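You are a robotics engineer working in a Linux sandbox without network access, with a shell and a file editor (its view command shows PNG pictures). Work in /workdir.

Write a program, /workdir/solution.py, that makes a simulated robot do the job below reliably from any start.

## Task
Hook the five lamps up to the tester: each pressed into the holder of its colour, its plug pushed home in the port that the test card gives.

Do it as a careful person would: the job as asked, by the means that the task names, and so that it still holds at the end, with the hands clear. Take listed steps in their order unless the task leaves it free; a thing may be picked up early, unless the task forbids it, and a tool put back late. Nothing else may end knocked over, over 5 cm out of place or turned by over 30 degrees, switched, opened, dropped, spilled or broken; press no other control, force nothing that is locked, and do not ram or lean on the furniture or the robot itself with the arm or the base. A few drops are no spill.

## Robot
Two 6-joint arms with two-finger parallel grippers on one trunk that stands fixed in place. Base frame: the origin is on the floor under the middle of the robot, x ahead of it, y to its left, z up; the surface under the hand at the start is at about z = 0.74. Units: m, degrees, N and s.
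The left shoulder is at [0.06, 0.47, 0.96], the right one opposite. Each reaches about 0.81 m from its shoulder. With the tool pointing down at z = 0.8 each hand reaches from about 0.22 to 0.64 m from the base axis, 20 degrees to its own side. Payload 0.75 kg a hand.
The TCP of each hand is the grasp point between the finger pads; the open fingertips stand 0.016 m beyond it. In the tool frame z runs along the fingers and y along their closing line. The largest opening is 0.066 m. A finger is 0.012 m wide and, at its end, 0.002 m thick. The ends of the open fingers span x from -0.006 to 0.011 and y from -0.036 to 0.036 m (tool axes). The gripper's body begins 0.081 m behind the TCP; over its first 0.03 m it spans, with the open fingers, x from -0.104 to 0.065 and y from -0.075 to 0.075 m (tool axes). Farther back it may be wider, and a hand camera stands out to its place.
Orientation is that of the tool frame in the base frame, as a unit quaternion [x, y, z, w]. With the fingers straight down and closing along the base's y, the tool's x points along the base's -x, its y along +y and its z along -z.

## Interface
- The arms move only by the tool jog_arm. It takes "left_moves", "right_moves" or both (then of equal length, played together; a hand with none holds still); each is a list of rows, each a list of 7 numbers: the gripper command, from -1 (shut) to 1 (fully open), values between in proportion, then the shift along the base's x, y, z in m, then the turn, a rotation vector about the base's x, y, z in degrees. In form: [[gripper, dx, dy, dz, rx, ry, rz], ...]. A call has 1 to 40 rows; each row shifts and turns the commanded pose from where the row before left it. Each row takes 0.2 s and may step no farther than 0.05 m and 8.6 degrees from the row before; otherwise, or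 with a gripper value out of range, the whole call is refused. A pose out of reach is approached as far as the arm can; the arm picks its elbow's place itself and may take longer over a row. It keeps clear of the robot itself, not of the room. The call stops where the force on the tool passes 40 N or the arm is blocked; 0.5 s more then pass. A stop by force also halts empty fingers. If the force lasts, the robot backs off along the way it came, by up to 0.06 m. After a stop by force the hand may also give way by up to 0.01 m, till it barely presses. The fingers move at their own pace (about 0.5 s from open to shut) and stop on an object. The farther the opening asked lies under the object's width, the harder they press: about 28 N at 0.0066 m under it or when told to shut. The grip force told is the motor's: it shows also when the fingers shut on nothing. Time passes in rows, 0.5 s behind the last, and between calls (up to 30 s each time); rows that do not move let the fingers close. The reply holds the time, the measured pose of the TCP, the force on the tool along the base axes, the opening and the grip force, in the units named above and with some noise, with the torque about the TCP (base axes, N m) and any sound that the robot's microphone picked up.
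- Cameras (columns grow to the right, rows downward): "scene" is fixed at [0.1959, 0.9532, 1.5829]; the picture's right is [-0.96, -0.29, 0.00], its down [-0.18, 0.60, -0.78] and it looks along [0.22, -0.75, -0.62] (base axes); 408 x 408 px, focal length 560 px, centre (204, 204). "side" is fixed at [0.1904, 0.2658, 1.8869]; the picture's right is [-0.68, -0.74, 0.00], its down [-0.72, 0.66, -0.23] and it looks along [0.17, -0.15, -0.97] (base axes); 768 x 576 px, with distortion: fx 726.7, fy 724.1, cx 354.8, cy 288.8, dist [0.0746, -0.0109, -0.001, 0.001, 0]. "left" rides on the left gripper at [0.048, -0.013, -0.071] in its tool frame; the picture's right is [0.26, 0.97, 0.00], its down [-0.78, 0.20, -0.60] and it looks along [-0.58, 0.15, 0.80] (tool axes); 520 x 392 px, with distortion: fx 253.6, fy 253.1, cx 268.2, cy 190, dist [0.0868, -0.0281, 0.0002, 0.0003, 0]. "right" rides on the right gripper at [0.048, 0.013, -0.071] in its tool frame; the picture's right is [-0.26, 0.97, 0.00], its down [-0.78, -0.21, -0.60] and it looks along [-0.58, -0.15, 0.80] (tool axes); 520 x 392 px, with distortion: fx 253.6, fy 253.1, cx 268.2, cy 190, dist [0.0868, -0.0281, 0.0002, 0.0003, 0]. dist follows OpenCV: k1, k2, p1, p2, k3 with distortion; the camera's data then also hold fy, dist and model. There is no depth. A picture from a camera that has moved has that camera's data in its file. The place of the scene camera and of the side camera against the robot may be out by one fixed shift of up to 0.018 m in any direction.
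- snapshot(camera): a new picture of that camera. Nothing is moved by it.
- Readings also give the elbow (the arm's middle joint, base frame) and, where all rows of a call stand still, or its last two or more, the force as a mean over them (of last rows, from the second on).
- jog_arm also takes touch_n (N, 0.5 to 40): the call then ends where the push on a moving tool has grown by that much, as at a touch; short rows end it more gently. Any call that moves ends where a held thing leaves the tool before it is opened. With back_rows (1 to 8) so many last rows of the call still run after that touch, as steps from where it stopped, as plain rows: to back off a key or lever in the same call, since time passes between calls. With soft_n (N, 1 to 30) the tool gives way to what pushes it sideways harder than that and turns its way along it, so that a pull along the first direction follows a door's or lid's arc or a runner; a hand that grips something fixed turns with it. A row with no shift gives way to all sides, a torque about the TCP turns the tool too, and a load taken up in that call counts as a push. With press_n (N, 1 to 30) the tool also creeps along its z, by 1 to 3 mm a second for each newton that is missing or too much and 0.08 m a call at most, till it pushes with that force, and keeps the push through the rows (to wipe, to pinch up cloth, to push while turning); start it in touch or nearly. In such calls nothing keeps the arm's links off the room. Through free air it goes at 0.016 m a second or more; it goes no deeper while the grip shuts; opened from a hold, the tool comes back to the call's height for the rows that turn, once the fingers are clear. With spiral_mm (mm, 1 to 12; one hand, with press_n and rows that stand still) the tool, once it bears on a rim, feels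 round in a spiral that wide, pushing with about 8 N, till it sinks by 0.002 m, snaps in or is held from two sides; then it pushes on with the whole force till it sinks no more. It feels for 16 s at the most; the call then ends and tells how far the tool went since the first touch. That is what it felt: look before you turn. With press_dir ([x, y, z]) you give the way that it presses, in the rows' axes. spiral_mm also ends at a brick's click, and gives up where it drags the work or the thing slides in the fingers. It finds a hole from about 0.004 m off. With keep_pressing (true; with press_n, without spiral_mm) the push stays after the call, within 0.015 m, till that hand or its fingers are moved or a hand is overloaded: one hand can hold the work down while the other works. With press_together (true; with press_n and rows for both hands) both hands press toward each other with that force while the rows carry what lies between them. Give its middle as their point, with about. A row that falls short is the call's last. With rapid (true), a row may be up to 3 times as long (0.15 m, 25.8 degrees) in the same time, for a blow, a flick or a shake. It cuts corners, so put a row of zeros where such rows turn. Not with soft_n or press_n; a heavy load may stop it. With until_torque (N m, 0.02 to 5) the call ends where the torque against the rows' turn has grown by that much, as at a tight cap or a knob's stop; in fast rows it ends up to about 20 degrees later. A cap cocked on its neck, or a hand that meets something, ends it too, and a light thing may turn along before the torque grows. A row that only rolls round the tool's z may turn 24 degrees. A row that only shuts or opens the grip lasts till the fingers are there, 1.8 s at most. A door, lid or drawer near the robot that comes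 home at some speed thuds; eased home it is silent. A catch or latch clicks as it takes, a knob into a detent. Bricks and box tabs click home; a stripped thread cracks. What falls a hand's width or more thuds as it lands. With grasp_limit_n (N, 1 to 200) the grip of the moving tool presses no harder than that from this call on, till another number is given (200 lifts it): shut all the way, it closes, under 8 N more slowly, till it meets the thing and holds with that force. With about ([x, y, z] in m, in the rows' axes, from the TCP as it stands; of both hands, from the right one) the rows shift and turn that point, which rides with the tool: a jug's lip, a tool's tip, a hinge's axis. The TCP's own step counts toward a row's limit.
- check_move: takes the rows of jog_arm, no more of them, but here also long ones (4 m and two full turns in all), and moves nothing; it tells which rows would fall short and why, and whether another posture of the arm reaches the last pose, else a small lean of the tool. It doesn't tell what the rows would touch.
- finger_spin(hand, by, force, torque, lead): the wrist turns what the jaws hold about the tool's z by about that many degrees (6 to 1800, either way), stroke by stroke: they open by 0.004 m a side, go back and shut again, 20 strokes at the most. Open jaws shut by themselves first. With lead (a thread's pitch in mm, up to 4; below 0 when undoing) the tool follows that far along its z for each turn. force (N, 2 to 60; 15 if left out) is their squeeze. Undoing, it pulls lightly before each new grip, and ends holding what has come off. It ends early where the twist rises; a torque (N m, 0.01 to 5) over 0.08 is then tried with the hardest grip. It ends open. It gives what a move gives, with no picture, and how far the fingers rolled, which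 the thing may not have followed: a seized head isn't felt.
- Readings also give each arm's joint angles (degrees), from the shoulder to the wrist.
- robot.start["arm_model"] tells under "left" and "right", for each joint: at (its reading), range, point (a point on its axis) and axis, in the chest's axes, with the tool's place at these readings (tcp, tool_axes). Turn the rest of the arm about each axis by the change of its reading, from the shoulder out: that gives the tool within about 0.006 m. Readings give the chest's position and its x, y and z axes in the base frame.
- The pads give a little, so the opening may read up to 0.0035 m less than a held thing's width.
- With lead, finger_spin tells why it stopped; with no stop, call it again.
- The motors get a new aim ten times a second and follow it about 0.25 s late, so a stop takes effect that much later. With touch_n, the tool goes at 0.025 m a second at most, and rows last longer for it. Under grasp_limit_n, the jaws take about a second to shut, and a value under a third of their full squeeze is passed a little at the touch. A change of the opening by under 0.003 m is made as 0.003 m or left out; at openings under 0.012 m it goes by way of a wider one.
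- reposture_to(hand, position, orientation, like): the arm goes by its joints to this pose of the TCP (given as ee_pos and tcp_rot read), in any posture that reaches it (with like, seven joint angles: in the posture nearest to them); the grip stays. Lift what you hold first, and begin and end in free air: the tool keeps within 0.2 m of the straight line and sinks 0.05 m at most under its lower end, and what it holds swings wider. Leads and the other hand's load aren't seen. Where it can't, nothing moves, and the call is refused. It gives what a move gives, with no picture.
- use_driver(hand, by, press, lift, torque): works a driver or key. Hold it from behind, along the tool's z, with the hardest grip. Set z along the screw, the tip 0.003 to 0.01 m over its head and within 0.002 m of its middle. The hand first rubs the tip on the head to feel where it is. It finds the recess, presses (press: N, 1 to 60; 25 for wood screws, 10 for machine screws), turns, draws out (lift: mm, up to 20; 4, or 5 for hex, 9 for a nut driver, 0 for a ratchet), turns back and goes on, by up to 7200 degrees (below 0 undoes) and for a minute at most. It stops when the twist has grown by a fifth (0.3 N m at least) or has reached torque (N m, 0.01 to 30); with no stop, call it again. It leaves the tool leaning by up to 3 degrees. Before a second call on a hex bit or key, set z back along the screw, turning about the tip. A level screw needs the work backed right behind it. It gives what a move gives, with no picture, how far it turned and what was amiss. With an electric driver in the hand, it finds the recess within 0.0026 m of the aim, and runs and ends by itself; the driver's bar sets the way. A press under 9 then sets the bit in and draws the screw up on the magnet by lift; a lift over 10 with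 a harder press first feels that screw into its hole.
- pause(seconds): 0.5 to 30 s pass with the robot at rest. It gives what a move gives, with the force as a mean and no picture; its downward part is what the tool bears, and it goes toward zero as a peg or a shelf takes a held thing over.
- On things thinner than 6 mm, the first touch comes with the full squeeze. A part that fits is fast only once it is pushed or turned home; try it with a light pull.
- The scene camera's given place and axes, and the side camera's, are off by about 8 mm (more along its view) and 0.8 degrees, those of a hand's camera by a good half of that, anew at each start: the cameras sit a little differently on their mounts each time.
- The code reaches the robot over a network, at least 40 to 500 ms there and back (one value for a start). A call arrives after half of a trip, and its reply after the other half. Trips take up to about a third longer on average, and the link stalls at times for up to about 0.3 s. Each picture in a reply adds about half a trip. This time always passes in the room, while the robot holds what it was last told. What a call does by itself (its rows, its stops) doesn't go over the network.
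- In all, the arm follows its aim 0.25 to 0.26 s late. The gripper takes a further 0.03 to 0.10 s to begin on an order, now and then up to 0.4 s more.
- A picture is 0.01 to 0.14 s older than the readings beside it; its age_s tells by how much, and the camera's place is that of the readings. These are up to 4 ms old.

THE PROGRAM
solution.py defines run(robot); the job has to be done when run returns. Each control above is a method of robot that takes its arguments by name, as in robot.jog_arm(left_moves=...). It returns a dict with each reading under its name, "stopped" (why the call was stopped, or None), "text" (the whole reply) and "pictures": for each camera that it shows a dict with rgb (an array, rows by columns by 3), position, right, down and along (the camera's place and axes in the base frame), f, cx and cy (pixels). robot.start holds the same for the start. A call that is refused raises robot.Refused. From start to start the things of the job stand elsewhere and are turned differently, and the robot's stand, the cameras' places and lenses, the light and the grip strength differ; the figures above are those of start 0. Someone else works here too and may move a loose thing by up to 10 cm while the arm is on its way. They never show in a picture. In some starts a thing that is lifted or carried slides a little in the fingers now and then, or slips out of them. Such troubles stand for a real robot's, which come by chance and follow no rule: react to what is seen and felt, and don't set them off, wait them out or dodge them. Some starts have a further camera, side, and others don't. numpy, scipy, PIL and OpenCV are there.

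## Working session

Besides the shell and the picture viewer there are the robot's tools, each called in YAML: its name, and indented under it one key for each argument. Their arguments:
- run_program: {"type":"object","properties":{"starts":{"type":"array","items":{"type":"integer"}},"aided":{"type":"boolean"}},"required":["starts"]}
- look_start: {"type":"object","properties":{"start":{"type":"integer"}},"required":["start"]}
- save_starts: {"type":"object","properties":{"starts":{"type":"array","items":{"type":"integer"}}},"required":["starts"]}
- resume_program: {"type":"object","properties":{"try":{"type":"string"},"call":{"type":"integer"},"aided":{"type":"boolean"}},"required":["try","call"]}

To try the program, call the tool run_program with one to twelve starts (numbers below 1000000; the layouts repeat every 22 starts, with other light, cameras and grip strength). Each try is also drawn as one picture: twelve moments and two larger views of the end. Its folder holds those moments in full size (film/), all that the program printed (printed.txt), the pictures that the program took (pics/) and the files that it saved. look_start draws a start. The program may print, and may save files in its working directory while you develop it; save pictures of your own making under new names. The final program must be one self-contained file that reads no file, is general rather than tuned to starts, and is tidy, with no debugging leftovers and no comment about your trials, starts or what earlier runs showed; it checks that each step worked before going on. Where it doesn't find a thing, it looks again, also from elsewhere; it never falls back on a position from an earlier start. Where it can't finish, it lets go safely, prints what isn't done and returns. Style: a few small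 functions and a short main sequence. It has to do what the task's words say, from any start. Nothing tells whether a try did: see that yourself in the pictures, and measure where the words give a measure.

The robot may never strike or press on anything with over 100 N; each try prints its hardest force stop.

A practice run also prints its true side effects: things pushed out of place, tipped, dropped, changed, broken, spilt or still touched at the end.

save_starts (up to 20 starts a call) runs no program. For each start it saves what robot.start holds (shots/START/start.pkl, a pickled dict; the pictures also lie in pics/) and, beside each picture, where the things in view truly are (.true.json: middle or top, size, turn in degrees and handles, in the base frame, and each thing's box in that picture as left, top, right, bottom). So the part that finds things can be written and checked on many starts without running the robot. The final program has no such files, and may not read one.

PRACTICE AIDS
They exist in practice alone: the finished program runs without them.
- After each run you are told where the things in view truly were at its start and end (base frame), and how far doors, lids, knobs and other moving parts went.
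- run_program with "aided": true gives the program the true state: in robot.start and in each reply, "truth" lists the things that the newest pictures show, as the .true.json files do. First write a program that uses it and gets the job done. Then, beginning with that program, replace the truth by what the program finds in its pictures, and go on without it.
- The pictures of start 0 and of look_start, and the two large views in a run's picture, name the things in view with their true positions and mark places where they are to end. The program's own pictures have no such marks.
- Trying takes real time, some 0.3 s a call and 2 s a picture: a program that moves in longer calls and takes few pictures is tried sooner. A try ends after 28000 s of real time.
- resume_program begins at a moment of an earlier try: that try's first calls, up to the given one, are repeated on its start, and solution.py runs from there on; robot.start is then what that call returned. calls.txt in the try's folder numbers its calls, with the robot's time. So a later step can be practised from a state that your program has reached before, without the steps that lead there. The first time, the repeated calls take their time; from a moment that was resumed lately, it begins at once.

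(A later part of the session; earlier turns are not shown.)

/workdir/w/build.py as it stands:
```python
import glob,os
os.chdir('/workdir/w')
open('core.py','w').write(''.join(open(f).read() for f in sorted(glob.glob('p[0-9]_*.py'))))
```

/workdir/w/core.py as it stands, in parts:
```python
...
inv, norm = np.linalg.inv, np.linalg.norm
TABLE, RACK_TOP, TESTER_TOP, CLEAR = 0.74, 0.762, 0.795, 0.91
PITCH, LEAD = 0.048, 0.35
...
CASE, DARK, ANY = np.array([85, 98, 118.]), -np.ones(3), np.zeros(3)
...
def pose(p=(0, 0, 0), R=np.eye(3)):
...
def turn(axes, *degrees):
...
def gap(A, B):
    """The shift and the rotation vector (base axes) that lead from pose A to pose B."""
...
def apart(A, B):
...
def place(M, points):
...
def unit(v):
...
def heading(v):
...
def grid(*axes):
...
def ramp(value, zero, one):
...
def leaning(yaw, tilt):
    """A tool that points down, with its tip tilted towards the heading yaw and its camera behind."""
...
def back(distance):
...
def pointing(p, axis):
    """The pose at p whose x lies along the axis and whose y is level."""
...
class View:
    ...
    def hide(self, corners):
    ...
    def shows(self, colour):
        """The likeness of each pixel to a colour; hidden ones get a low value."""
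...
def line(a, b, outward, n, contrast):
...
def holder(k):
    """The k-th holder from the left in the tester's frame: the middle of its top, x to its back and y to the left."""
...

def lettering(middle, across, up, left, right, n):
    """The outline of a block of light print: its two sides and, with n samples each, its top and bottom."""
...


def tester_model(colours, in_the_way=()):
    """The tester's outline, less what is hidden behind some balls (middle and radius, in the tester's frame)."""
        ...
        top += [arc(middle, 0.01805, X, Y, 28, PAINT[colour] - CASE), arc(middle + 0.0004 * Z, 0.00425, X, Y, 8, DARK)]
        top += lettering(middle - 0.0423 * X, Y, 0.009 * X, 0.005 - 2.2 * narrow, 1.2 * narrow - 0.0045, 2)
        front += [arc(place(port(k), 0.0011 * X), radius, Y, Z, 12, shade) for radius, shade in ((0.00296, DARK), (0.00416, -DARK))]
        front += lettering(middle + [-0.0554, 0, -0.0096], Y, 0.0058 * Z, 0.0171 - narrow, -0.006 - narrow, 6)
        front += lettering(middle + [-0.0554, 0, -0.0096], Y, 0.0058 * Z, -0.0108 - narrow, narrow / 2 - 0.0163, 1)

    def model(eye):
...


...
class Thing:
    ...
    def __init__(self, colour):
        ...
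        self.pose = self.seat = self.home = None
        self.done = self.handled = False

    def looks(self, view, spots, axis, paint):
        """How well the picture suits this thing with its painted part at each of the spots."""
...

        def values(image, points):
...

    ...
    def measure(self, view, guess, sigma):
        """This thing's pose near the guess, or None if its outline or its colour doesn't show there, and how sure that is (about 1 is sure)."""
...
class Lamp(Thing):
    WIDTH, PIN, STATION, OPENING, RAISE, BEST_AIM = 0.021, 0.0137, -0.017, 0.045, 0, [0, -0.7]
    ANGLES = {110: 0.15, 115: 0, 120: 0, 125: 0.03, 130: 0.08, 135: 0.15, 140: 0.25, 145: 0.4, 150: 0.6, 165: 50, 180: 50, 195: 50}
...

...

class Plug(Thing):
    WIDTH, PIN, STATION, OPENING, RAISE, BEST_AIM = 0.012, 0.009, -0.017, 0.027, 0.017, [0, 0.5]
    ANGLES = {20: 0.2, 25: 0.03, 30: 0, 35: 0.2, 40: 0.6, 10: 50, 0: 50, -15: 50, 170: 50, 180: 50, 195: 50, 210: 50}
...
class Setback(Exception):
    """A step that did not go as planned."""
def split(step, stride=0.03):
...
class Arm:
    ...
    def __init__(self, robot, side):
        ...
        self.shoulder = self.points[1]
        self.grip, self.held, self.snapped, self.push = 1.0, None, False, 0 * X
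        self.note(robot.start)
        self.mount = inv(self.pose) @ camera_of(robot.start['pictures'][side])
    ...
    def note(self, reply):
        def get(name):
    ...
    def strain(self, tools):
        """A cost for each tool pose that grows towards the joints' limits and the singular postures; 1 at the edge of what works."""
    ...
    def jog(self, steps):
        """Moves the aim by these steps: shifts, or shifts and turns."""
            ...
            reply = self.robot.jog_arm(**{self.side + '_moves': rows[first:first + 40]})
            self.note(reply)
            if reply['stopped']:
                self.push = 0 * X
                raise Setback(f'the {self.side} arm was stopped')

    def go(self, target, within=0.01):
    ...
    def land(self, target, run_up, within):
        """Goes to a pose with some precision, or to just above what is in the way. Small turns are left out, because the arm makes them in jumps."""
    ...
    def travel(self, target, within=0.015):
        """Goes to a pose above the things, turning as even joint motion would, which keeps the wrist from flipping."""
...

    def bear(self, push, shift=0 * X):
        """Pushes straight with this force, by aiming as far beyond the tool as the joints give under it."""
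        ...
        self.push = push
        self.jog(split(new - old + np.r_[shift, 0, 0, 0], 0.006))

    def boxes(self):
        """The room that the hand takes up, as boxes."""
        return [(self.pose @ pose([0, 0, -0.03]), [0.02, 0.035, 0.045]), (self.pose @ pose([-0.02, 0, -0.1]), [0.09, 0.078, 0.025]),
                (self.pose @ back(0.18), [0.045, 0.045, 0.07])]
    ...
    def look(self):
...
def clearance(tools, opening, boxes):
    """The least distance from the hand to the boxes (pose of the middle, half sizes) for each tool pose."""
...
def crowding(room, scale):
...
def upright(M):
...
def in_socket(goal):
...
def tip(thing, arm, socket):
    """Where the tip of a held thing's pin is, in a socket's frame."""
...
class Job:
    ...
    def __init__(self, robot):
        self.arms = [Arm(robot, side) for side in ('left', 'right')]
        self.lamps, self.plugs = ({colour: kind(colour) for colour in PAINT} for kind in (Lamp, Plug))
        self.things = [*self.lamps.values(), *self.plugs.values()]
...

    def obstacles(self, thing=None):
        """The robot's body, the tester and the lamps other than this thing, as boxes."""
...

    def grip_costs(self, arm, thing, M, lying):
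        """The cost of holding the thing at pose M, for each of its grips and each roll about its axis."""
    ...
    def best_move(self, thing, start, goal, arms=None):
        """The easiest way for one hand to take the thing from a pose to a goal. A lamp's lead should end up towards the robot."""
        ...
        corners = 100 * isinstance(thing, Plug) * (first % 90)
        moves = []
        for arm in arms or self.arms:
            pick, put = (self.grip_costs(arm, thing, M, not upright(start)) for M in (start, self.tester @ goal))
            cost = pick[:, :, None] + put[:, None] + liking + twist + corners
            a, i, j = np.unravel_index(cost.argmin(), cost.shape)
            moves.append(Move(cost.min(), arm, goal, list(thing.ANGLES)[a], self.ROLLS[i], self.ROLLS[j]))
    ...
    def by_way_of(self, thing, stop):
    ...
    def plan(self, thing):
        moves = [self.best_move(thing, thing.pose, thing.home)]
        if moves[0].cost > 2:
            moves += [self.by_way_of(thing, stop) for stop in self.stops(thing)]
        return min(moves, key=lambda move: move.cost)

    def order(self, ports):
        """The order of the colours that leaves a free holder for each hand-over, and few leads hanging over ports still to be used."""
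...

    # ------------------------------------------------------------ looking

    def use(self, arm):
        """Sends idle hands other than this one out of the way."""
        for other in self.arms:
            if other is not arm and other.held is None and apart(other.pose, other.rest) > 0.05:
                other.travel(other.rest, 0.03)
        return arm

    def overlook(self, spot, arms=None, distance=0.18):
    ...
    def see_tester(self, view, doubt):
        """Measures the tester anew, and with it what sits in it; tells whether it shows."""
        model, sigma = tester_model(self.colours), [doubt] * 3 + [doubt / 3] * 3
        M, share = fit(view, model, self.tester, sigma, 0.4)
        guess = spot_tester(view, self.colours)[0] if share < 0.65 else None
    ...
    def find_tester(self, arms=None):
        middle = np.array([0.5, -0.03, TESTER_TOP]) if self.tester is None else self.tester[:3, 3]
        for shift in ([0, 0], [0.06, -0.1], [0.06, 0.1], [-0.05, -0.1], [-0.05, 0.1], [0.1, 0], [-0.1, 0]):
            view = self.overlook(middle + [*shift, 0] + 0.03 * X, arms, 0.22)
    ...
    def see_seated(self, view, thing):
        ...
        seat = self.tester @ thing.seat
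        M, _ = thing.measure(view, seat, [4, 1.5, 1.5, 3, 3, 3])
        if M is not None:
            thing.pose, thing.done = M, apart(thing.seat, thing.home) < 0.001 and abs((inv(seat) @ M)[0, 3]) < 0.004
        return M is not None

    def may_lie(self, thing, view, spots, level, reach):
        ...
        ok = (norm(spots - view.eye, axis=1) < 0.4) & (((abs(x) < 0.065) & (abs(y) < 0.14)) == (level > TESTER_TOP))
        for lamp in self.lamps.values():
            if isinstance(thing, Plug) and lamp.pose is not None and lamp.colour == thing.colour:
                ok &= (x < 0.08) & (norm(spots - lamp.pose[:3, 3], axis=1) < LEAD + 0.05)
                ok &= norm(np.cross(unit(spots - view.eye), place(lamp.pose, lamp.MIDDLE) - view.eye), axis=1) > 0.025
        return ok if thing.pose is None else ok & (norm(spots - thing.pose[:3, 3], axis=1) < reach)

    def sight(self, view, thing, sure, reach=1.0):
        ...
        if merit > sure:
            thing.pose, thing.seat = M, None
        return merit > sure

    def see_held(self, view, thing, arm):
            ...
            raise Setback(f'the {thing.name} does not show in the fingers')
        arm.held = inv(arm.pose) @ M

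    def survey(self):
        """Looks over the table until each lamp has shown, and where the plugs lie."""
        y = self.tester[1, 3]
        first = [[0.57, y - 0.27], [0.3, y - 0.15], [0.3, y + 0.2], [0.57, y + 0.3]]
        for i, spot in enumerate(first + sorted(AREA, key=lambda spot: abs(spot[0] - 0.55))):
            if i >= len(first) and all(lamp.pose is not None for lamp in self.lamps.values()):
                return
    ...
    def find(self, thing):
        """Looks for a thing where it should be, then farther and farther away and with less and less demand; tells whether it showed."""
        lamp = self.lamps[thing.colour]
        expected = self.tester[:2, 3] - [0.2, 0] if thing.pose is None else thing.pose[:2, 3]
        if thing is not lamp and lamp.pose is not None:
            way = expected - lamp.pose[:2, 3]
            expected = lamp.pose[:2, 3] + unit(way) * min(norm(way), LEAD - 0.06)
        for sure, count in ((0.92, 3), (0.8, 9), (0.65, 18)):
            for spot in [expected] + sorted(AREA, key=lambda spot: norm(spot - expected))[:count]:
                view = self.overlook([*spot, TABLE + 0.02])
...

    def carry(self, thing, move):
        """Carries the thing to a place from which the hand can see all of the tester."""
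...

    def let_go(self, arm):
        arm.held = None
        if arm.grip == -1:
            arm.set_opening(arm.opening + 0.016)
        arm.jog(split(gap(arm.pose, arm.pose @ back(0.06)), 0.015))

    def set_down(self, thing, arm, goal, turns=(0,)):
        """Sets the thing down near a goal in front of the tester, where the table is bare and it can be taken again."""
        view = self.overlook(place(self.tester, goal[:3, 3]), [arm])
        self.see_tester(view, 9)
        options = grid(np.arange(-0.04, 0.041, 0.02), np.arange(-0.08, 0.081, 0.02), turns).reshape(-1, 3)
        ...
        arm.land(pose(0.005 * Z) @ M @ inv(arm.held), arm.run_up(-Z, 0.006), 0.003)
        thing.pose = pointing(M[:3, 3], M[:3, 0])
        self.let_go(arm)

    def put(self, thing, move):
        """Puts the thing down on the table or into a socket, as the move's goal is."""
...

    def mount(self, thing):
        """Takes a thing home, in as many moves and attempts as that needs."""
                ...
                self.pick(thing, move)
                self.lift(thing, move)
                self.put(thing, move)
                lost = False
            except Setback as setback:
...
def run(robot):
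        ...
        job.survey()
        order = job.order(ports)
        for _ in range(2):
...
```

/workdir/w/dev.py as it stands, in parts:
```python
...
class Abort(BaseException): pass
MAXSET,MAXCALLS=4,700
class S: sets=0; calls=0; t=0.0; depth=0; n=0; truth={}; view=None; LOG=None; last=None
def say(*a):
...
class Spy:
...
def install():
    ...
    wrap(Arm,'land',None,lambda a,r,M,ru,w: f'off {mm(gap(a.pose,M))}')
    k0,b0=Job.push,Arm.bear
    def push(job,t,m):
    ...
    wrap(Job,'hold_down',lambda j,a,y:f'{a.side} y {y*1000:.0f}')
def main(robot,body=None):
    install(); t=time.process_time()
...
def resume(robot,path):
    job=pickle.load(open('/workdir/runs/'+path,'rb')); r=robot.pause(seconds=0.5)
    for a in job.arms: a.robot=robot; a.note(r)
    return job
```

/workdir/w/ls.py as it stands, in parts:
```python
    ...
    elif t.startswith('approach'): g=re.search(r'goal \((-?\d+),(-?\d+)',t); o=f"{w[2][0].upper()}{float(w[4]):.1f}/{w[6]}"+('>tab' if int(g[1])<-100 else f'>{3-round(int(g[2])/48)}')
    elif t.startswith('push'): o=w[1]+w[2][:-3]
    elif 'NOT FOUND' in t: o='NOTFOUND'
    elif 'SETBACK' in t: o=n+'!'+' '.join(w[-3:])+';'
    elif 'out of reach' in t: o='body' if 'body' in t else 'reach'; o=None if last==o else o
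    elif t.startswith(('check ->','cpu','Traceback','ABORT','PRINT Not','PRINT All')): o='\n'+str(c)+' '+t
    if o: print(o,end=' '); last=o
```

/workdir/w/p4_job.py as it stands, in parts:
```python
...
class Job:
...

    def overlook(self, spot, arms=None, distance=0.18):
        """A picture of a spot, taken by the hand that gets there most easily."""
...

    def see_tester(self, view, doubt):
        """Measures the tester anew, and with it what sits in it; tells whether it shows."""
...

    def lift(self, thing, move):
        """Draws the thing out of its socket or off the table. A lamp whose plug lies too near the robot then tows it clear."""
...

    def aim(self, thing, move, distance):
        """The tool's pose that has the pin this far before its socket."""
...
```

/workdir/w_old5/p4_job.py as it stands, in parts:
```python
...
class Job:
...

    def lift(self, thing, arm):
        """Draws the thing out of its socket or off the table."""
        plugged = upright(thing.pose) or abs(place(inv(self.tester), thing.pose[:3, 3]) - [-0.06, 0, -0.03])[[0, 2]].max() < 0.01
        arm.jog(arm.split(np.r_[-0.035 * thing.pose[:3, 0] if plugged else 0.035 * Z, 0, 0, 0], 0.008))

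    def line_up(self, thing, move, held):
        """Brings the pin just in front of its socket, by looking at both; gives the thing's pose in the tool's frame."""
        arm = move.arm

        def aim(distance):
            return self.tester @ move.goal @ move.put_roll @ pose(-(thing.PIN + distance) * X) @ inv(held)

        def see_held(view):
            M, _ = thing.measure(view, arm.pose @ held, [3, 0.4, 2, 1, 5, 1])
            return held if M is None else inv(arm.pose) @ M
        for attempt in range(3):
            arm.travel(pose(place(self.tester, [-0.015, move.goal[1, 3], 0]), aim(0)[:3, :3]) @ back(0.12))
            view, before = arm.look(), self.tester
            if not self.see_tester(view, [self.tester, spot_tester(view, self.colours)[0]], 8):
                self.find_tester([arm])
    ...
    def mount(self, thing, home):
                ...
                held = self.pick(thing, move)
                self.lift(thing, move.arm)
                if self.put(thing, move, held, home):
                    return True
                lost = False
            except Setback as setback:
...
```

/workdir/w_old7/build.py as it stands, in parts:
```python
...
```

View /workdir/w/m2.png

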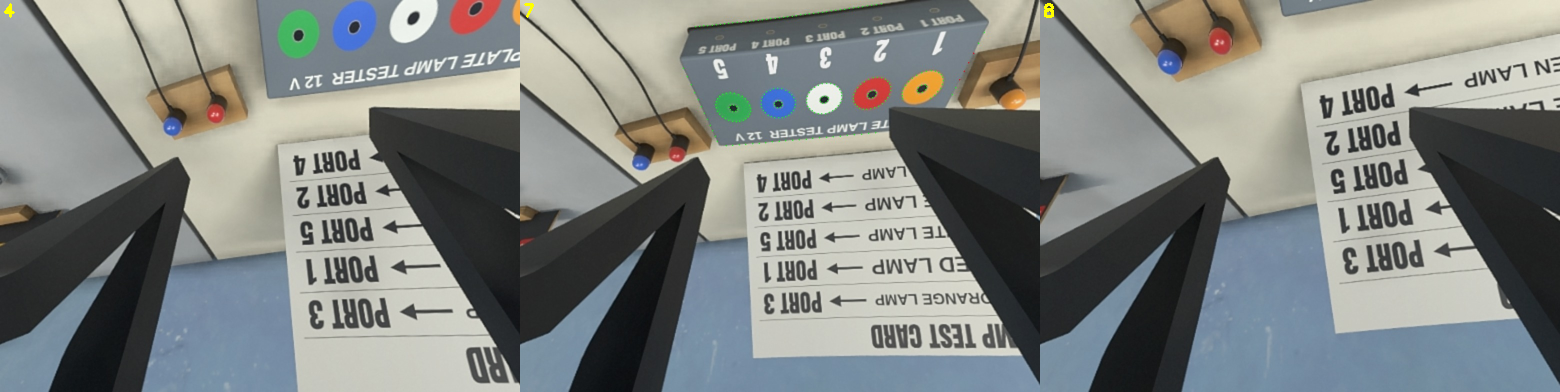

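```bash
cd /workdir; python3 - <<'E'
def edit(p,pairs):
    s=open(p).read()
    for a,b in pairs:
        if isinstance(a,tuple):
            i=s.index(a[0]); j=s.index(a[1],i); s=s[:i]+b+s[j:]
        else:
            assert s.count(a)==1,(s.count(a),a); s=s.replace(a,b)
    open(p,'w').write(s)
open('/workdir/w/ed.py','w').write('''def edit(p,pairs):
    p='/workdir/w/'+p; s=open(p).read()
    for a,b in pairs:
        if isinstance(a,tuple):
            i=s.index(a[0]); j=s.index(a[1],i); s=s[:i]+b+s[j:]
        else:
            assert s.count(a)==1,(s.count(a),a); s=s.replace(a,b)
    open(p,'w').write(s)
''')
edit('w/p1_see.py',[
("def lettering(middle, across, up, left, right, n):","def lettering(middle, up, left, right, n):"),
("lettering(middle - 0.0423 * X, Y, ","lettering(middle - 0.0423 * X, "),
("""        front += lettering(middle + [-0.0554, 0, -0.0096], Y, 0.0058 * Z, 0.0171 - narrow, -0.006 - narrow, 6)
        front += lettering(middle + [-0.0554, 0, -0.0096], Y, 0.0058 * Z, -0.0108 - narrow, narrow / 2 - 0.0163, 1)
""","""        for word in ((0.0171 - narrow, -0.006 - narrow, 6), (-0.0108 - narrow, narrow / 2 - 0.0163, 1)):
            front += lettering(middle + [-0.0554, 0, -0.0096], 0.0058 * Z, *word)
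"""),
("""    return [line(middle + y * Y - 0.8 * up, middle + y * Y + 0.8 * up, s * Y, 5, -DARK) for y, s in ((left, 1), (right, -1))] + \\
           [line(middle + left * Y + s * up, middle + right * Y + s * up, s * up, n, -DARK) for s in (-1, 1)]
""","""    sides = [line(middle + y * Y - 0.8 * up, middle + y * Y + 0.8 * up, s * Y, 5, -DARK) for y, s in ((left, 1), (right, -1))]
    return sides + [line(middle + left * Y + s * up, middle + right * Y + s * up, s * up, n, -DARK) for s in (-1, 1)]
"""),
("def tester_model(colours, in_the_way=()):","def tester_model(colours, in_the_way):"),
("self.done = self.handled = False","self.handled = self.snapped = self.done = False\n\n    def at_home(self):\n        \"\"\"Whether its pin is in the right socket, however deep.\"\"\"\n        return self.seat is not None and apart(self.seat, self.home) < 0.001\n\n    def balls(self, frame):\n        \"\"\"Its body as a row of balls (middle and radius) in some frame.\"\"\"\n        return [(place(inv(frame) @ self.pose, x * X), 0.6 * self.WIDTH) for x in np.arange(-0.003, -0.028, -0.008)]"),
("    WIDTH, PIN, STATION, OPENING, RAISE, BEST_AIM = 0.021, 0.0137, -0.017, 0.045, 0, [0, -0.7]","    WIDTH, LENGTH, PIN, ENTERED, STATION, OPENING, BEST_AIM = 0.021, 0.038, 0.0137, 0.0045, -0.017, 0.045, [0, -0.7]"),
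("    WIDTH, PIN, STATION, OPENING, RAISE, BEST_AIM = 0.012, 0.009, -0.017, 0.027, 0.017, [0, 0.5]","    WIDTH, LENGTH, PIN, ENTERED, STATION, OPENING, BEST_AIM = 0.012, 0.05, 0.009, 0.0022, -0.017, 0.027, [0, 0.3]"),
])
edit('w/p3_arm.py',[
("        self.grip, self.held, self.snapped, self.push = 1.0, None, False, 0 * X\n","        self.grip, self.held, self.snapped, self.push, self.other = 1.0, None, False, 0 * X, None\n"),
("""            self.note(reply)
            if reply['stopped']:
                self.push = 0 * X
""","""            self.note(reply)
            self.other.note(reply)
            if reply['stopped']:
                self.push = self.other.push = 0 * X
"""),
("    def bear(self, push, shift=0 * X):","    def bear(self, push, shift=0 * X, then=()):"),
("self.jog(split(new - old + np.r_[shift, 0, 0, 0], 0.006))","self.jog([*split(new - old + np.r_[shift, 0, 0, 0], 0.006), *then])"),
("(self.pose @ pose([-0.02, 0, -0.1]), [0.09, 0.078, 0.025])","(self.pose @ pose([-0.02, 0, -0.11]), [0.09, 0.078, 0.035])"),
])
edit('w/p4_job.py',[
("""        self.arms = [Arm(robot, side) for side in ('left', 'right')]
""","""        self.arms = left, right = Arm(robot, 'left'), Arm(robot, 'right')
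        left.other, right.other = right, left
"""),
(("    def obstacles(self","    def grip_costs"),'''    def obstacles(self, but=None):
        """The robot's body, the tester, the lamps and the plugs in its ports, as boxes."""
        boxes = [(pose([0, 0, 0.6]), [0.192, 0.6, 0.243])]
        if self.tester is not None:
            boxes.append((self.tester @ pose(-0.0275 * Z), [0.055, 0.13, 0.0275]))
        for thing in self.things:
            if thing is not but and thing.pose is not None and (isinstance(thing, Lamp) or thing.seat is not None):
                boxes.append((thing.pose @ pose(-thing.LENGTH / 2 * X), np.array([thing.LENGTH, thing.WIDTH, thing.WIDTH]) / 2))
        return boxes

    def effort(self, arm, tools, opening, thing=None, margin=0.012):
        """The cost of each tool pose, from the arm's posture and from what is near the hand."""
        busy = [] if arm.other.held is None else arm.other.boxes()
        return arm.strain(tools) + crowding(clearance(tools, opening, self.obstacles(thing) + busy), margin)

'''),
("""        \"\"\"The easiest way for one hand to take the thing from a pose to a goal. A lamp's lead should end up towards the robot.\"\"\"""",
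"""        \"\"\"The easiest way for one hand to take the thing from a pose to a goal. A lamp's lead should end up towards the robot,
        and a plug's push should not have too long a lever on the shoulder.\"\"\""""),
("""        moves = []
        for arm in arms or self.arms:
            pick, put = (self.grip_costs(arm, thing, M, not upright(start)) for M in (start, self.tester @ goal))
            cost = pick[:, :, None] + put[:, None] + liking + twist + corners
""","""        moves, end = [], self.tester @ goal
        for arm in arms or self.arms:
            pick, put = (self.grip_costs(arm, thing, M, not upright(start)) for M in (start, end))
            lever = in_socket(goal) * abs(np.cross(end[:3, 3] - arm.shoulder, end[:3, 0])[2])
            cost = pick[:, :, None] + put[:, None] + liking + twist + corners + crowding(0.62 - lever, 0.05)
"""),
("        if moves[0].cost > 2:\n","        if moves[0].cost > 2 and not thing.at_home():\n"),
(("    def order(self","    # ------------------------------------------------------------ looking"),'''    def covers(self, colour, plug):
        """How likely the lead of this colour, once it is hooked up, comes down on a loose plug."""
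        if plug.pose is None:
            return 0
        x, y, _ = place(inv(self.tester), plug.pose[:3, 3])
        ends = sorted(things[colour].home[1, 3] for things in (self.lamps, self.plugs))
        return ramp(x, -0.28, -0.19) * ramp(abs(y - np.clip(y, *ends)), 0.1, 0.04)

    def order(self):
        """The order of the colours that leaves a free holder for each hand-over and buries no loose plug under a lead."""
        homes, costs = {colour: k for k, colour in enumerate(self.colours)}, {}
        for (colour, lamp), k in itertools.product(self.lamps.items(), range(5)):
            costs[colour, k] = 0 if lamp.pose is None else (self.best_move(lamp, lamp.pose, lamp.home) if k == homes[colour] else self.by_way_of(lamp, holder(k))).cost

        def cost(order):
            moves = sum(min(costs[colour, homes[later]] for later in order[i:]) for i, colour in enumerate(order))
            return moves + 1.5 * sum(self.covers(earlier, self.plugs[later]) for earlier, later in itertools.combinations(order, 2))
        return min(itertools.permutations(self.colours), key=cost)

'''),
("""        for other in self.arms:
            if other is not arm and other.held is None and apart(other.pose, other.rest) > 0.05:
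                other.travel(other.rest, 0.03)
""","""        for other in self.arms:
            if other is not arm and other.held is None and apart(other.pose, other.rest) > 0.05:
                other.travel(other.rest, 0.03)
"""),
("        model, sigma = tester_model(self.colours), [doubt] * 3 + [doubt / 3] * 3\n",
"""        balls = [ball for thing in self.things if thing.pose is not None for ball in thing.balls(self.tester)]
        model, sigma = tester_model(self.colours, balls), [doubt] * 3 + [doubt / 3] * 3
"""),
("for shift in ([0, 0], [0.06, -0.1], [0.06, 0.1], [-0.05, -0.1], [-0.05, 0.1], [0.1, 0], [-0.1, 0]):","for shift in ([0, 0], [-0.09, 0], [0.06, -0.1], [0.06, 0.1], [-0.07, -0.12], [-0.07, 0.12], [0.1, 0], [-0.16, 0]):"),
("""        M, _ = thing.measure(view, seat, [4, 1.5, 1.5, 3, 3, 3])
        if M is not None:
            thing.pose, thing.done = M, apart(thing.seat, thing.home) < 0.001 and abs((inv(seat) @ M)[0, 3]) < 0.004
""","""        M, _ = thing.measure(view, seat, [4, 1.5, 1.5, 4, 4, 4])
        if M is not None:
            thing.pose, thing.done = M, thing.snapped and abs((inv(seat) @ M)[0, 3]) < 0.004
"""),
(("        for lamp in self.lamps.values():\n            if isinstance(thing, Plug) and lamp.pose","        return ok if thing.pose"),
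"""        lamp = self.lamps[thing.colour]
        if thing is not lamp and lamp.pose is not None:
            ok &= (x < 0.08) & (norm(spots - lamp.pose[:3, 3], axis=1) < LEAD + 0.05)
        for other in (lamp, thing):
            if other.seat is not None or other is not thing and other.pose is not None:
                ok &= norm(np.cross(unit(spots - view.eye), place(other.pose, other.MIDDLE) - view.eye), axis=1) > 1.2 * other.WIDTH
"""),
("            thing.pose, thing.seat = M, None\n","            thing.pose, thing.seat, thing.snapped = M, None, False\n"),
("        arm.held = inv(arm.pose) @ M\n","        thing.pose, arm.held = M, inv(arm.pose) @ M\n"),
("""        y = self.tester[1, 3]
        first = [[0.57, y - 0.27], [0.3, y - 0.15], [0.3, y + 0.2], [0.57, y + 0.3]]
        for i, spot in enumerate(first + sorted(AREA, key=lambda spot: abs(spot[0] - 0.55))):
""","""        x, y, _ = self.tester[:3, 3]
        first = [[x + 0.02, y - 0.27], [max(x - 0.2, 0.27), y - 0.13], [max(x - 0.2, 0.27), y + 0.17], [x + 0.02, y + 0.3]]
        for i, spot in enumerate(first + sorted(AREA, key=lambda spot: norm([spot[0] - x, abs(spot[1] - y) / 2 - 0.14]))):
"""),
(("    def carry(self","    def let_go"),'''    def see_both(self, thing, arm, doubt):
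        """Measures the held thing and the tester in one picture; tells whether the tester shows."""
        view = arm.look()
        self.see_held(view, thing, arm)
        return self.see_tester(view, doubt)

    def carry(self, thing, move):
        """Carries the thing to a place from which the hand can see all of the tester."""
        arm = move.arm
        for _ in range(3):
            arm.travel(pose(place(self.tester, [-0.015, move.goal[1, 3], 0]), self.aim(thing, move, 0)[:3, :3]) @ back(0.12))
            before = self.tester
            if not self.see_both(thing, arm, 8):
                self.find_tester([arm])
            elif apart(before, self.tester) < 0.035:
                return
        raise Setback('the tester could not be made out')

    def line_up(self, thing, move, beside):
        """Brings the pin just before its socket, or as far beside that as asked. The readings' error changes
        on the way down, so the pin and the socket are measured again until the hand has all but got there."""
        arm = move.arm
        self.carry(thing, move)
        arm.go(pose(0.03 * Z) @ self.aim(thing, move, 0.012), 0.015)
        run_up = arm.run_up((self.tester @ move.goal)[:3, 0], 0.006)
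        for doubt in (6, 4, 2.5, 2.5, 2.5):
            if not self.see_both(thing, arm, doubt):
                raise Setback('the tester does not show from near by')
            lookout = self.aim(thing, move, 0.006)
            step = gap(arm.pose, lookout)
            if norm(step[:3]) < 0.005 and norm(step[3:]) < np.radians(3):
                break
            if arm.strain(lookout[None])[0] > 3:
                raise Setback(f'the {thing.name} sits askew in the fingers')
            arm.land(lookout, run_up, 0.003)
        socket = self.tester @ move.goal
        for _ in range(4):
            miss = np.r_[-0.002, beside] - tip(thing, arm, socket)
            if norm(miss * [0.5, 1, 1]) > 0.001:
                arm.step(socket[:3, :3] @ miss * (1 if norm(miss) > 0.0015 else 0.7), run_up)

    def poke(self, thing, move):
        """Moves the pin on gently and tells whether it has entered the socket."""
        arm, socket = move.arm, self.tester @ move.goal
        arm.jog(split(0.008 * socket[:3, 0], 0.003))
        arm.bear(4.5 * socket[:3, 0])
        x, y, z = tip(thing, arm, socket)
        return x - 0.5 * np.hypot(y, z) > thing.ENTERED

    def hold_down(self, arm, y):
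        """Sets a hand's shut fingertips on the tester's top, as near to the line y as it can, and bears down."""
        busy = [(inv(self.tester) @ M, half) for M, half in arm.other.boxes()]
        if not self.see_tester(self.overlook(place(self.tester, [0, y / 2 + arm.shoulder[1] / 8, 0]), [arm]), 9):
            raise Setback('the other hand does not see the tester')
        spots = grid([-0.033, 0.035], np.arange(-0.108, 0.11, 0.012), [0]).reshape(-1, 3)
        outward = heading(place(self.tester, y * Y) - arm.shoulder)
        leans = [leaning(outward + yaw, tilt) @ turn('Z', roll) @ back(0.017) for yaw, tilt, roll in grid([-20, 0, 20], [15, 25, 35, 45, 55], [-80, -40, 0, 40, 80]).reshape(-1, 3)]
        tools = np.array([pose(spot + 0.012 * Z) @ leans for spot in place(self.tester, spots)]).reshape(-1, 4, 4)
        costs = arm.strain(tools) + np.repeat(abs(spots[:, 1] - y) / 0.1 + 0.2 * (spots[:, 0] < 0), len(leans))
        costs += crowding(clearance(tools, 0, self.obstacles()), 0.005) + 2 * crowding(clearance(inv(self.tester) @ tools, 0, busy), 0.01)
        if costs.min() > 8:
            raise Setback('the other hand cannot reach the tester')
        arm.grip = -1.0
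        arm.travel(pose(0.03 * Z) @ tools[costs.argmin()])
        if arm.land(tools[costs.argmin()], arm.run_up(-Z, 0.006), 0.004) < 0.012:
            arm.bear(-7 * Z, -0.012 * Z)
            if norm(arm.force) < 24:
                arm.bear(-12 * Z)

    @contextlib.contextmanager
    def steadied(self, arm, y):
        """The tester would slide under a plug's push, so this hand holds it down meanwhile."""
        tester = self.tester
        with contextlib.suppress(Setback):
            self.hold_down(arm, y)
        self.tester = tester
        yield
        with contextlib.suppress(Setback):
            arm.bear(0 * Z, 0.03 * Z)
            arm.travel(arm.rest, 0.03)

    def press_home(self, thing, arm):
        """Pushes harder step by step, with a wiggle against the friction, till the thing snaps in or the hand has gone too far for that."""
        start, aimed, (along, across, _) = arm.pose, 0, (self.tester @ thing.home)[:3, :3].T
        wiggle = np.outer([1, 1, -1, -1, -1, -1, 1, 1], 0.00125 * across)
        with contextlib.nullcontext() if arm.snapped or upright(thing.home) else self.steadied(arm.other, thing.home[1, 3]), contextlib.suppress(Setback):
            for _ in range(11):
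                gone = max(gap(start, arm.pose)[:3] @ along, aimed)
                if arm.snapped or gone > 0.011:
                    break
                push = arm.push + 2.5 * along * (norm(arm.push) < 23 and norm(arm.force) < 30)
                arm.bear(push, (gone - aimed) * along, wiggle if norm(push) > 11 else ())
                aimed = gone
            arm.bear(0 * X)
        thing.snapped = thing.done = arm.snapped

'''),
("        view = self.overlook(place(self.tester, goal[:3, 3]), [arm])\n","        view = self.overlook(place(self.tester, goal[:3, 3]), [arm], 0.15)\n"),
(("    def put(self","    def mount(self"),'''    def insert(self, thing, move):
        """Puts the pin into a socket, and presses it home if that is the thing's own."""
        arm = move.arm
        for beside in 0.001 * (thing.BEST_AIM + np.array([[0, 0], [0, 0], [-1.2, -0.5], [1.2, -0.5], [0, 1.2]])):
            self.line_up(thing, move, beside)
            arm.snapped = False
            if self.poke(thing, move):
                thing.seat = move.goal @ move.put_roll @ (inv(move.pick_roll) if upright(move.goal) else np.eye(4))
                if thing.at_home():
                    self.press_home(thing, arm)
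                if thing.done or not thing.at_home() or self.see_both(thing, arm, 4) and tip(thing, arm, self.tester @ thing.home)[0] > thing.PIN / 2:
                    thing.pose = self.tester @ thing.seat
                    return
            thing.seat = None
            arm.bear(0 * X)
            arm.jog(split(-0.032 * (self.tester @ move.goal)[:3, 0], 0.008))
        raise Setback(f'the {thing.name} did not go into its socket')

    def advance(self, thing, move):
        """Takes the gripped thing to the move's goal and lets it go there."""
        if thing.at_home():
            move.arm.snapped = False
            self.press_home(thing, move.arm)
        else:
            self.lift(thing, move)
            if in_socket(move.goal):
                self.insert(thing, move)
            else:
                self.set_down(thing, move.arm, move.goal @ move.put_roll)
        self.let_go(move.arm)

    def recover(self, thing):
        """After a setback, sets down what is still held loose and takes the hands away."""
        for arm in self.arms:
            if arm.held is not None and thing.seat is None:
                M = arm.pose @ arm.held
                thing.pose = pose([*M[:2, 3], TABLE])
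                with contextlib.suppress(Setback):
                    if arm.opening > 0.006:
                        arm.bear(0 * X, -0.025 * M[:3, 0])
                        self.set_down(thing, arm, pose([-0.14, arm.shoulder[1] / 12, -0.043], (inv(self.tester) @ M)[:3, :3]), (-40, -20, 0, 20, 40))
            with contextlib.suppress(Setback):
                if arm.held is not None or arm.pose[2, 3] < CLEAR - 0.07:
                    self.let_go(arm)

'''),
("""        thing.pose = pointing(M[:3, 3], M[:3, 0])
        self.let_go(arm)
""","""        thing.pose = pointing(M[:3, 3], M[:3, 0])
"""),
("""                self.lift(thing, move)
                self.put(thing, move)
""","""                self.advance(thing, move)
"""),
("order = job.order(ports)","order = job.order()"),
])
edit('w/dev.py',[
(("    k0,b0=Job.push,Arm.bear","def main"),'''    k0,h0,b0=Job.poke,Job.press_home,Arm.bear
    f=lambda t:'({:.1f} {:.1f} {:.1f})'.format(*t)
    def poke(job,t,m):
        a=m.arm; K=job.tester@m.goal; t0=tip(t,a,K)*1000; q=np.degrees(a.joints).round(); slip=gap(np.eye(4),inv(S.held)@a.held)
        r=k0(job,t,m); t1=tip(t,a,K)*1000
        S.pokes=getattr(S,'pokes',[]); S.pokes.append((S.calls,S.n,t.name,a.side,t0,t1,r,q))
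        say('poke','in' if r else 'MISS',f(t0),f(t1),f'q{q[1]:.0f},{q[2]:.0f} slip {slip[0]*1000:.0f},{np.degrees(slip[4]):.0f}'); return r
    def press(job,t,a):
        K=job.tester@t.home; tr=[tip(t,a,K)*1000]; top=[0]; F=[]
        def bear(b,*x):
            try: b0(b,*x)
            finally:
                if b is a: tr.append(tip(t,a,K)*1000); F.append(norm(a.force)); top[0]=max(top[0],norm(x[0]))
                else: say('brace',x[0][2],'F',b.force,'at',(place(inv(job.tester),b.pose[:3,3])*1000).round(),np.degrees(b.joints).round())
        Arm.bear=bear
        try: h0(job,t,a)
        finally: Arm.bear=b0
        say('push','SNAP' if a.snapped else 'FAIL',f'{top[0]:.1f}N',' '.join(f'{t[0]:.1f}' for t in tr[:-1]),f(tr[-2]) if len(tr)>1 else '','F',np.round(F[:-1]).astype(int))
    Job.poke,Job.press_home=poke,press
    wrap(Job,'hold_down',lambda j,a,y:f'{a.side} y {y*1000:.0f}')
'''),
])
edit('w/ls.py',[("    elif t.startswith('push'): o=w[1]+w[2][:-3]\n","    elif t.startswith('push'): o=w[1]+w[2][:-3]\n    elif t.startswith('poke MISS'): o=n+'miss'\n    elif 'stopped in' in t: o=n+'STOP'\n    elif 'heard' in t and 'heard: snap' not in t: o=n+t[t.index('heard')+7:][:8].upper()\n")])
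E
python3 w/build.py; python3 -m pyflakes w/core.py 2>&1 | head; grep -n "\.other(" w/core.py w/dev.py; grep -n "tester_model(" w/core.py; cat w/p2_card.py | head -30
```

```text
python3.13: No module named pyflakes
274:def tester_model(colours, in_the_way):
839:        model, sigma = tester_model(self.colours, balls), [doubt] * 3 + [doubt / 3] * 3


# ---------------------------------------------------------------- the card

DIGITS = """
..####  .####.  .####.  ...##.  ######
######  ##..##  ##..##  ..###.  ##....
######  ##..##  ##..##  ..###.  ##....
...###  ....##  ....##  .####.  #####.
...###  ...###  ..###.  .#.##.  ##..##
...###  ..###.  ....##  ##.##.  ....##
...###  .###..  ##..##  ######  ##..##
...###  ###...  ##..##  ######  ##..##
...###  ######  .####.  ...##.  .####.
"""


def card_face(view, tester, yaw):
    """The picture as if taken square on to a card that leans behind the tester, a pixel to the millimetre, and where it is not hidden."""
    M = pose([tester[0, 3] + 0.135, tester[1, 3], TABLE]) @ turn('ZY', yaw, 30)
    uv = view.project(place(M, grid([0], np.arange(0.4, -0.4, -0.001), np.arange(0.4, -0.08, -0.001))[0].swapaxes(0, 1)))
    return sample(view.rgb, uv), sample(view.free, uv) > 0.9


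def blobs(mask):
    _, labels, stats, middles = cv2.connectedComponentsWithStats(mask.astype(np.uint8))
    return [(*stats[i], middles[i], labels[y:y + h, x:x + w] == i) for i, (x, y, w, h, area) in enumerate(stats) if i and area > 40]


def column_error(points, rows):
```

```bash
cd /workdir/w; python3 - <<'E'
from ed import edit
edit('p1_see.py',[
(("    def balls(self","    def looks("),'''    def balls(self):
        """Its body as a row of balls (middle and radius) in the tester's frame, if it sits in a socket."""
        return [] if self.seat is None else [(place(self.seat, x * X), 0.6 * self.WIDTH) for x in np.arange(-0.003, -0.028, -0.008)]

    def box(self, M):
        """The room that it takes up at pose M, with a plug's stiff end of lead: the pose of the middle and the half sizes."""
        return M @ pose(-self.LENGTH / 2 * X), np.array([self.LENGTH, self.WIDTH, self.WIDTH]) / 2

'''),
])
edit('p4_job.py',[
(("        for thing in self.things:\n            if thing is not but","    def effort"),'''        standing = [thing for thing in self.things if thing.pose is not None and (isinstance(thing, Lamp) or thing.seat is not None)]
        return boxes + [thing.box(thing.pose) for thing in standing if thing is not but]

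'''),
("""        balls = [ball for thing in self.things if thing.pose is not None for ball in thing.balls(self.tester)]
        model, sigma = tester_model(self.colours, balls), [doubt] * 3 + [doubt / 3] * 3
""","""        model, sigma = tester_model(self.colours, [ball for thing in self.things for ball in thing.balls()]), [doubt] * 3 + [doubt / 3] * 3
"""),
("        thing.pose, arm.held = M, inv(arm.pose) @ M\n","""        arm.held = inv(arm.pose) @ M
        middle, half = thing.box(M)
        view.hide(place(middle, half * list(itertools.product((-1, 1), repeat=3))))
"""),
("""            arm.bear(0 * X)
            arm.jog(split(-0.032 * (self.tester @ move.goal)[:3, 0], 0.008))
""","""            arm.bear(0 * X, -0.03 * (self.tester @ move.goal)[:3, 0])
"""),
("""        arm.held = None
        if arm.grip == -1:
""","""        arm.held = None
        if arm.push.any():
            arm.bear(0 * X)
        if arm.grip == -1:
"""),
])
edit('dev.py',[("MAXSET,MAXCALLS=4,700","MAXSET,MAXCALLS=5,680")])
E
cat > lint.py <<'E'
import ast,builtins,sys,collections
src=open('/workdir/w/core.py').read(); t=ast.parse(src)
top=set(dir(builtins))
for n in t.body:
    for m in ([n] if isinstance(n,(ast.FunctionDef,ast.ClassDef)) else ast.walk(n)):
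        if isinstance(m,(ast.FunctionDef,ast.ClassDef)): top.add(m.name)
        if isinstance(m,ast.Name) and isinstance(m.ctx,ast.Store): top.add(m.id)
        if isinstance(m,ast.alias): top.add((m.asname or m.name))
fs=[n for n in t.body if isinstance(n,ast.FunctionDef)]+[f for c in t.body if isinstance(c,ast.ClassDef) for f in c.body if isinstance(f,ast.FunctionDef)]
for f in fs:
    st={m.id for m in ast.walk(f) if isinstance(m,ast.Name) and isinstance(m.ctx,ast.Store)}|{m.arg for m in ast.walk(f) if isinstance(m,ast.arg)}|{m.name for m in ast.walk(f) if isinstance(m,(ast.FunctionDef,ast.ExceptHandler))}
    ld={m.id for m in ast.walk(f) if isinstance(m,ast.Name) and isinstance(m.ctx,ast.Load)}
    if ld-st-top: print(f.name,'undefined',ld-st-top)
    if st-ld-{'_','self',f.name,None}: print(f.name,'unused',st-ld-{'_','self',f.name,None})
d={m.attr for m in ast.walk(t) if isinstance(m,ast.Attribute) and isinstance(m.ctx,ast.Store)}|{f.name for f in fs}|{m.id for c in t.body if isinstance(c,ast.ClassDef) for n in c.body if isinstance(n,ast.Assign) for m in ast.walk(n) if isinstance(m,ast.Name) and isinstance(m.ctx,ast.Store)}
use={m.attr for m in ast.walk(t) if isinstance(m,ast.Attribute) and isinstance(m.ctx,ast.Load)}|{m.id for m in ast.walk(t) if isinstance(m,ast.Name) and isinstance(m.ctx,ast.Load)}
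print('unknown attrs',{m.attr for m in ast.walk(t) if isinstance(m,ast.Attribute) and isinstance(m.value,ast.Name) and m.value.id in('self','arm','thing','move','job','view','lamp','plug','other')}-d)
print('never used',(d|(top-set(dir(builtins))))-use-{'__init__','run'})
print(len(src.split('\n')),'lines, longest',max(map(len,src.split('\n'))))
E
python3 build.py; python3 lint.py; cat > t57.py <<'E'
from off import *
for run in runs('030*'):
    f=min(glob.glob(f'/workdir/runs/{run}/state_*.pkl'),key=lambda f:int(f.split('_')[-1][:-4])); job=pickle.load(open(f,'rb'))
    job.arms[0].other,job.arms[1].other=job.arms[::-1]; t=time.time()
    print(run,job.order(),{c[0]:None if p.pose is None else tuple((place(inv(job.tester),p.pose[:3,3])[:2]*1000).round().astype(int).tolist()) for c,p in job.plugs.items()},round(time.time()-t,1))
E
python3 t57.py
```

```text
finger_model unused {'eye'}
read_digits unused {'middle'}
unknown attrs set()
never used set()
1226 lines, longest 180
030_start1 ('orange', 'red', 'blue', 'green', 'white') {'o': (-171, 69), 'r': (-159, -58), 'w': None, 'b': (-229, -163), 'g': (-142, 190)} 5.8
030_start10 ('green', 'white', 'orange', 'red', 'blue') {'o': (-98, -45), 'r': None, 'w': (-212, 151), 'b': (-117, -208), 'g': (-144, 44)} 5.8
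030_start15 ('green', 'orange', 'red', 'blue', 'white') {'o': None, 'r': None, 'w': (-248, 232), 'b': (-192, -189), 'g': (-169, 133)} 5.7
030_start19 ('orange', 'red', 'green', 'white', 'blue') {'o': (-180, -31), 'r': (-171, -106), 'w': (-316, 194), 'b': (-201, -230), 'g': (-252, 84)} 5.8
030_start3 ('orange', 'red', 'green', 'white', 'blue') {'o': (-144, -8), 'r': (-149, -102), 'w': (-321, 127), 'b': (-188, -224), 'g': (-226, 40)} 5.8
030_start5 ('orange', 'green', 'white', 'red', 'blue') {'o': (-110, -30), 'r': None, 'w': (-244, 166), 'b': None, 'g': (-174, 56)} 5.8
```

```bash
cd /workdir/w
python3 - <<'E'
from ed import edit
edit('p4_job.py',[
("""        if plug.pose is None:
            return 0
        x, y, _""","""        if plug.pose is None:
            return 0.5
        x, y, _"""),
(("    def overlook(self","    def see_tester"),'''    def hover(self, spot, offset, arms):
        """Brings the hand that gets there most easily to an offset (in its own axes) from a spot."""
        leans = grid(np.arange(-75, 76, 15), np.arange(0, 51, 10)).reshape(-1, 2)
        tools = np.array([pose(spot) @ leaning(*lean) @ pose(offset) for lean in leans])
        liking = norm((leans - [0, 12]) / [60, 35], axis=1) ** 2
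        arm, costs = min(((arm, self.effort(arm, tools, 0.066) + liking) for arm in arms), key=lambda item: item[1].min())
        if arm.held is None:
            arm.grip = 1.0
        self.use(arm).travel(tools[costs.argmin()], 0.03)
        return arm

    def overlook(self, spot, arms=None, distance=0.18):
        return self.hover(spot, [0.04, 0, -distance], arms or self.arms).look()

'''),
("        first = [[x + 0.02, y - 0.27], [max(x - 0.2, 0.27), y - 0.13], [max(x - 0.2, 0.27), y + 0.17], [x + 0.02, y + 0.3]]\n",
 "        first = [[x + 0.02, y - 0.27], *([max(x - 0.2, 0.27), y + side] for side in (-0.16, 0, 0.18)), [x + 0.02, y + 0.3]]\n"),
(("    def lift(self","    def aim(self"),'''    def lift(self, thing, arm):
        """Draws the thing out of its socket or off the table."""
        arm.jog(split(-0.045 * thing.pose[:3, 0] if upright(thing.pose) or thing.seat is not None else 0.045 * Z, 0.008))
        thing.seat = None

    def lay_out(self, lamp, arm):
        """If a held lamp's plug may lie under another lead or too near the robot, lifts the lamp till the plug hangs free
        and lays that down again in front of the tester, with its tail towards the hand that will take it."""
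        plug = self.plugs[lamp.colour]
        buried = any(other.done and self.covers(colour, plug) > 0.25 for colour, other in self.plugs.items())
        if plug.seat is None and (buried or plug.pose is None or plug.pose[0, 3] < 0.245):
            x, y, _ = place(self.tester, [-0.19, lamp.home[1, 3] / 2, 0])
            spot, side = np.array([max(x, 0.29), y]), np.sign((self.tester @ plug.home)[1, 3])
            halfway = (arm.pose[:2, 3] + (spot if plug.pose is None else plug.pose[:2, 3])) / 2
            for point in ([*halfway, TABLE + LEAD + 0.04], [*spot, TABLE + LEAD + 0.04], [spot[0], spot[1] + 0.09 * side, TABLE + LEAD - 0.1]):
                self.hover(point, -0.04 * X, [arm])
            plug.pose = pose([*spot, TABLE])

'''),
("""            self.lift(thing, move)
            if in_socket""","""            self.lift(thing, move.arm)
            if isinstance(thing, Lamp) and move.goal is thing.home:
                self.lay_out(thing, move.arm)
            if in_socket"""),
])
edit('dev.py',[("    wrap(Job,'hold_down'","""    l0=Job.lay_out
    def lay(j,t,a):
        c=S.calls; l0(j,t,a)
        if S.calls>c: say('laid',ps(j.plugs[t.colour].pose))
    Job.lay_out=lay
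    wrap(Job,'hold_down'"""),
("    for a in job.arms: a.robot=robot; a.note(r)\n","    for a,b in zip(job.arms,job.arms[::-1]): a.robot=robot; a.note(r); a.other=b\n    for t in job.things: t.snapped=getattr(t,'snapped',t.done)\n")])
edit('ls.py',[("    elif t.startswith('poke MISS')","    elif t.startswith('laid'): o='LAID'\n    elif t.startswith('poke MISS')")])
E
python3 build.py; python3 lint.py; ls ../runs/030_start10/state*; cat > ../solution.py <<'E'
import sys; sys.path.insert(0,'/workdir/w')
import dev
from dev import *
def body(robot):
    job=dev.resume(robot,'030_start10/state_286.pkl'); h0=Job.hover
    job.plugs['red'].pose=pose([.377,-.256,.746])
    def hover(j,spot,off,arms):
        a=h0(j,spot,off,arms)
        if off[2]==0:
            p=robot.snapshot(camera='scene')['pictures']['scene']; cv2.imwrite(f'scene{S.calls}.png',p['rgb'][...,::-1]); t=S.truth.get('red lamp plug',{})
            say('TELL',np.round(spot,2),ps(a.pose),np.degrees(a.joints).round(),t.get('centre'),t.get('tilt'))
        return a
    Job.hover=hover
    for c in ('red','orange'):
        job.mount(job.lamps[c]); job.mount(job.plugs[c])
    job.check()
def run(robot): dev.main(robot,body)
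E
```

```text
finger_model unused {'eye'}
read_digits unused {'middle'}
unknown attrs set()
never used set()
1240 lines, longest 180
../runs/030_start10/state_132.pkl
../runs/030_start10/state_185.pkl
../runs/030_start10/state_222.pkl
../runs/030_start10/state_246.pkl
../runs/030_start10/state_25.pkl
../runs/030_start10/state_286.pkl
../runs/030_start10/state_332.pkl
../runs/030_start10/state_80.pkl
```

resume_program:
  try: "030_start10"
  call: 286
  aided: true

```text
start 10: the program ran to its end; ended at 968 s after 153 calls; force stops 0; side effects: none; picture: runs/033_start10/film.png
truly, at the start (base frame, m): orange lamp lead middle [0.411, -0.034, 0.747]; orange plate lamp middle [0.543, 0.016, 0.774], turned -91.0 degrees; orange lamp plug middle [0.369, -0.182, 0.746], turned -92.0 degrees; red lamp lead middle [0.468, -0.357, 0.747]; red plate lamp middle [0.623, -0.36, 0.774], turned -82.0 degrees; red lamp plug middle [0.38, -0.248, 0.746], turned -89.0 degrees; white lamp lead middle [0.378, 0.121, 0.747]; white plate lamp middle [0.545, 0.126, 0.774], turned -91.0 degrees; white lamp plug middle [0.263, 0.04, 0.746], turned 61.0 degrees; blue lamp lead middle [0.466, -0.43, 0.747]; blue plate lamp middle [0.631, -0.414, 0.774], turned -82.0 degrees; blue lamp plug middle [0.341, -0.364, 0.746], turned 131.0 degrees; green lamp lead middle [0.39, 0.048, 0.747]; green plate lamp middle [0.544, 0.071, 0.774], turned -91.0 degrees; green lamp plug middle [0.316, -0.071, 0.746], turned -83.0 degrees; lamp rack middle [0.544, 0.071, 0.751], turned -91.0 degrees
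truly, at the end (base frame, m): orange lamp lead middle [0.411, -0.033, 0.747]; orange plate lamp middle [0.542, 0.018, 0.774], turned -90.0 degrees; orange lamp plug middle [0.369, -0.182, 0.746], turned -95.0 degrees; red lamp lead middle [0.31, -0.222, 0.757]; red plate lamp middle [0.308, -0.149, 0.751], turned 7.0 degrees; red lamp plug middle [0.281, -0.142, 0.746], turned 174.0 degrees; white lamp lead middle [0.374, -0.184, 0.763]; white plate lamp middle [0.49, -0.168, 0.807], turned -112.0 degrees; white lamp plug middle [0.413, -0.258, 0.766], turned -87.0 degrees; blue lamp lead middle [0.372, -0.169, 0.767]; blue plate lamp middle [0.486, -0.216, 0.807], turned -103.0 degrees; blue lamp plug middle [0.426, -0.115, 0.767], turned 0.0 degrees; green lamp lead middle [0.392, -0.231, 0.771]; green plate lamp middle [0.482, -0.264, 0.807], turned -125.0 degrees; green lamp plug middle [0.418, -0.21, 0.766], turned 33.0 degrees; lamp tester middle [0.49, -0.168, 0.768], turned -95.0 degrees
truly, parts that move: brown kit mailer right front ear turns from 90 (shut) to 0 (open) degrees: -0 at the start, -0 to -0 on the way, -0 at the end
```

```bash
cd /workdir; python3 w/ls.py '033*'; grep -E "TELL|poke|push|brace|find ->|Error|line " runs/033_start10/log.txt | tr -s ' ' | cut -c1-170
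```

```text
## 033_start10
1 red lamp: R0.6/115>2 LAID #6miss #9miss #12miss #18miss #19!in the fingers; R0.8/180>tab R1.4/145>2 #27!the red lamp; R1.4/145>2 #30!the red lamp; R1.5/150>2 #33!the red lamp; R1.4/145>2 #36!the red lamp; R1.4/145>2 #39!the red lamp; 
153 ABORT 
153 cpu 45  11 675 TELL [ 0.5 -0.31 1.13] (547,-316,1158 h179 e-21) [20. 23. 42. -6. 95. 19.] [0.501, -0.312, 0.816] 6
 13 678 TELL [ 0.3 -0.12 1.13] (338,-117,1146 h-179 e-20) [ 59. 13. 58. -18. 98. 54.] [0.29, -0.096, 0.807] 9
 15 680 TELL [ 0.3 -0.21 0.99] (341,-204,996 h179 e-10) [ 47. 2. 101. -8. 71. 50.] [0.287, -0.141, 0.747] 87
 27 701 poke MISS (-1.8 0.1 -1.3) (1.5 1.1 -0.1) q40,74 slip -1,-1
 38 719 poke MISS (-2.1 -0.2 -0.2) (1.2 0.9 1.1) q42,70 slip -2,-10
 51 741 poke MISS (-1.6 -0.5 -1.2) (1.2 0.2 0.3) q42,70 slip -1,-7
 72 778 poke MISS (-3.5 0.6 -1.6) (-0.1 -0.2 5.9) q45,63 slip -3,-17
 85 802 find -> (294,-115,746 h-150 e5) true [0.323, -0.111, 0.751] tilt 90
 111 865 find -> (290,-158,745 h-90 e-0) true [0.308, -0.149, 0.751] tilt 90
 122 892 find -> (289,-159,745 h-90 e0) true [0.308, -0.149, 0.751] tilt 90
 134 921 find -> (289,-158,744 h-90 e0) true [0.308, -0.149, 0.751] tilt 90
 145 948 find -> (290,-158,745 h-90 e-0) true [0.308, -0.149, 0.751] tilt 90
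```

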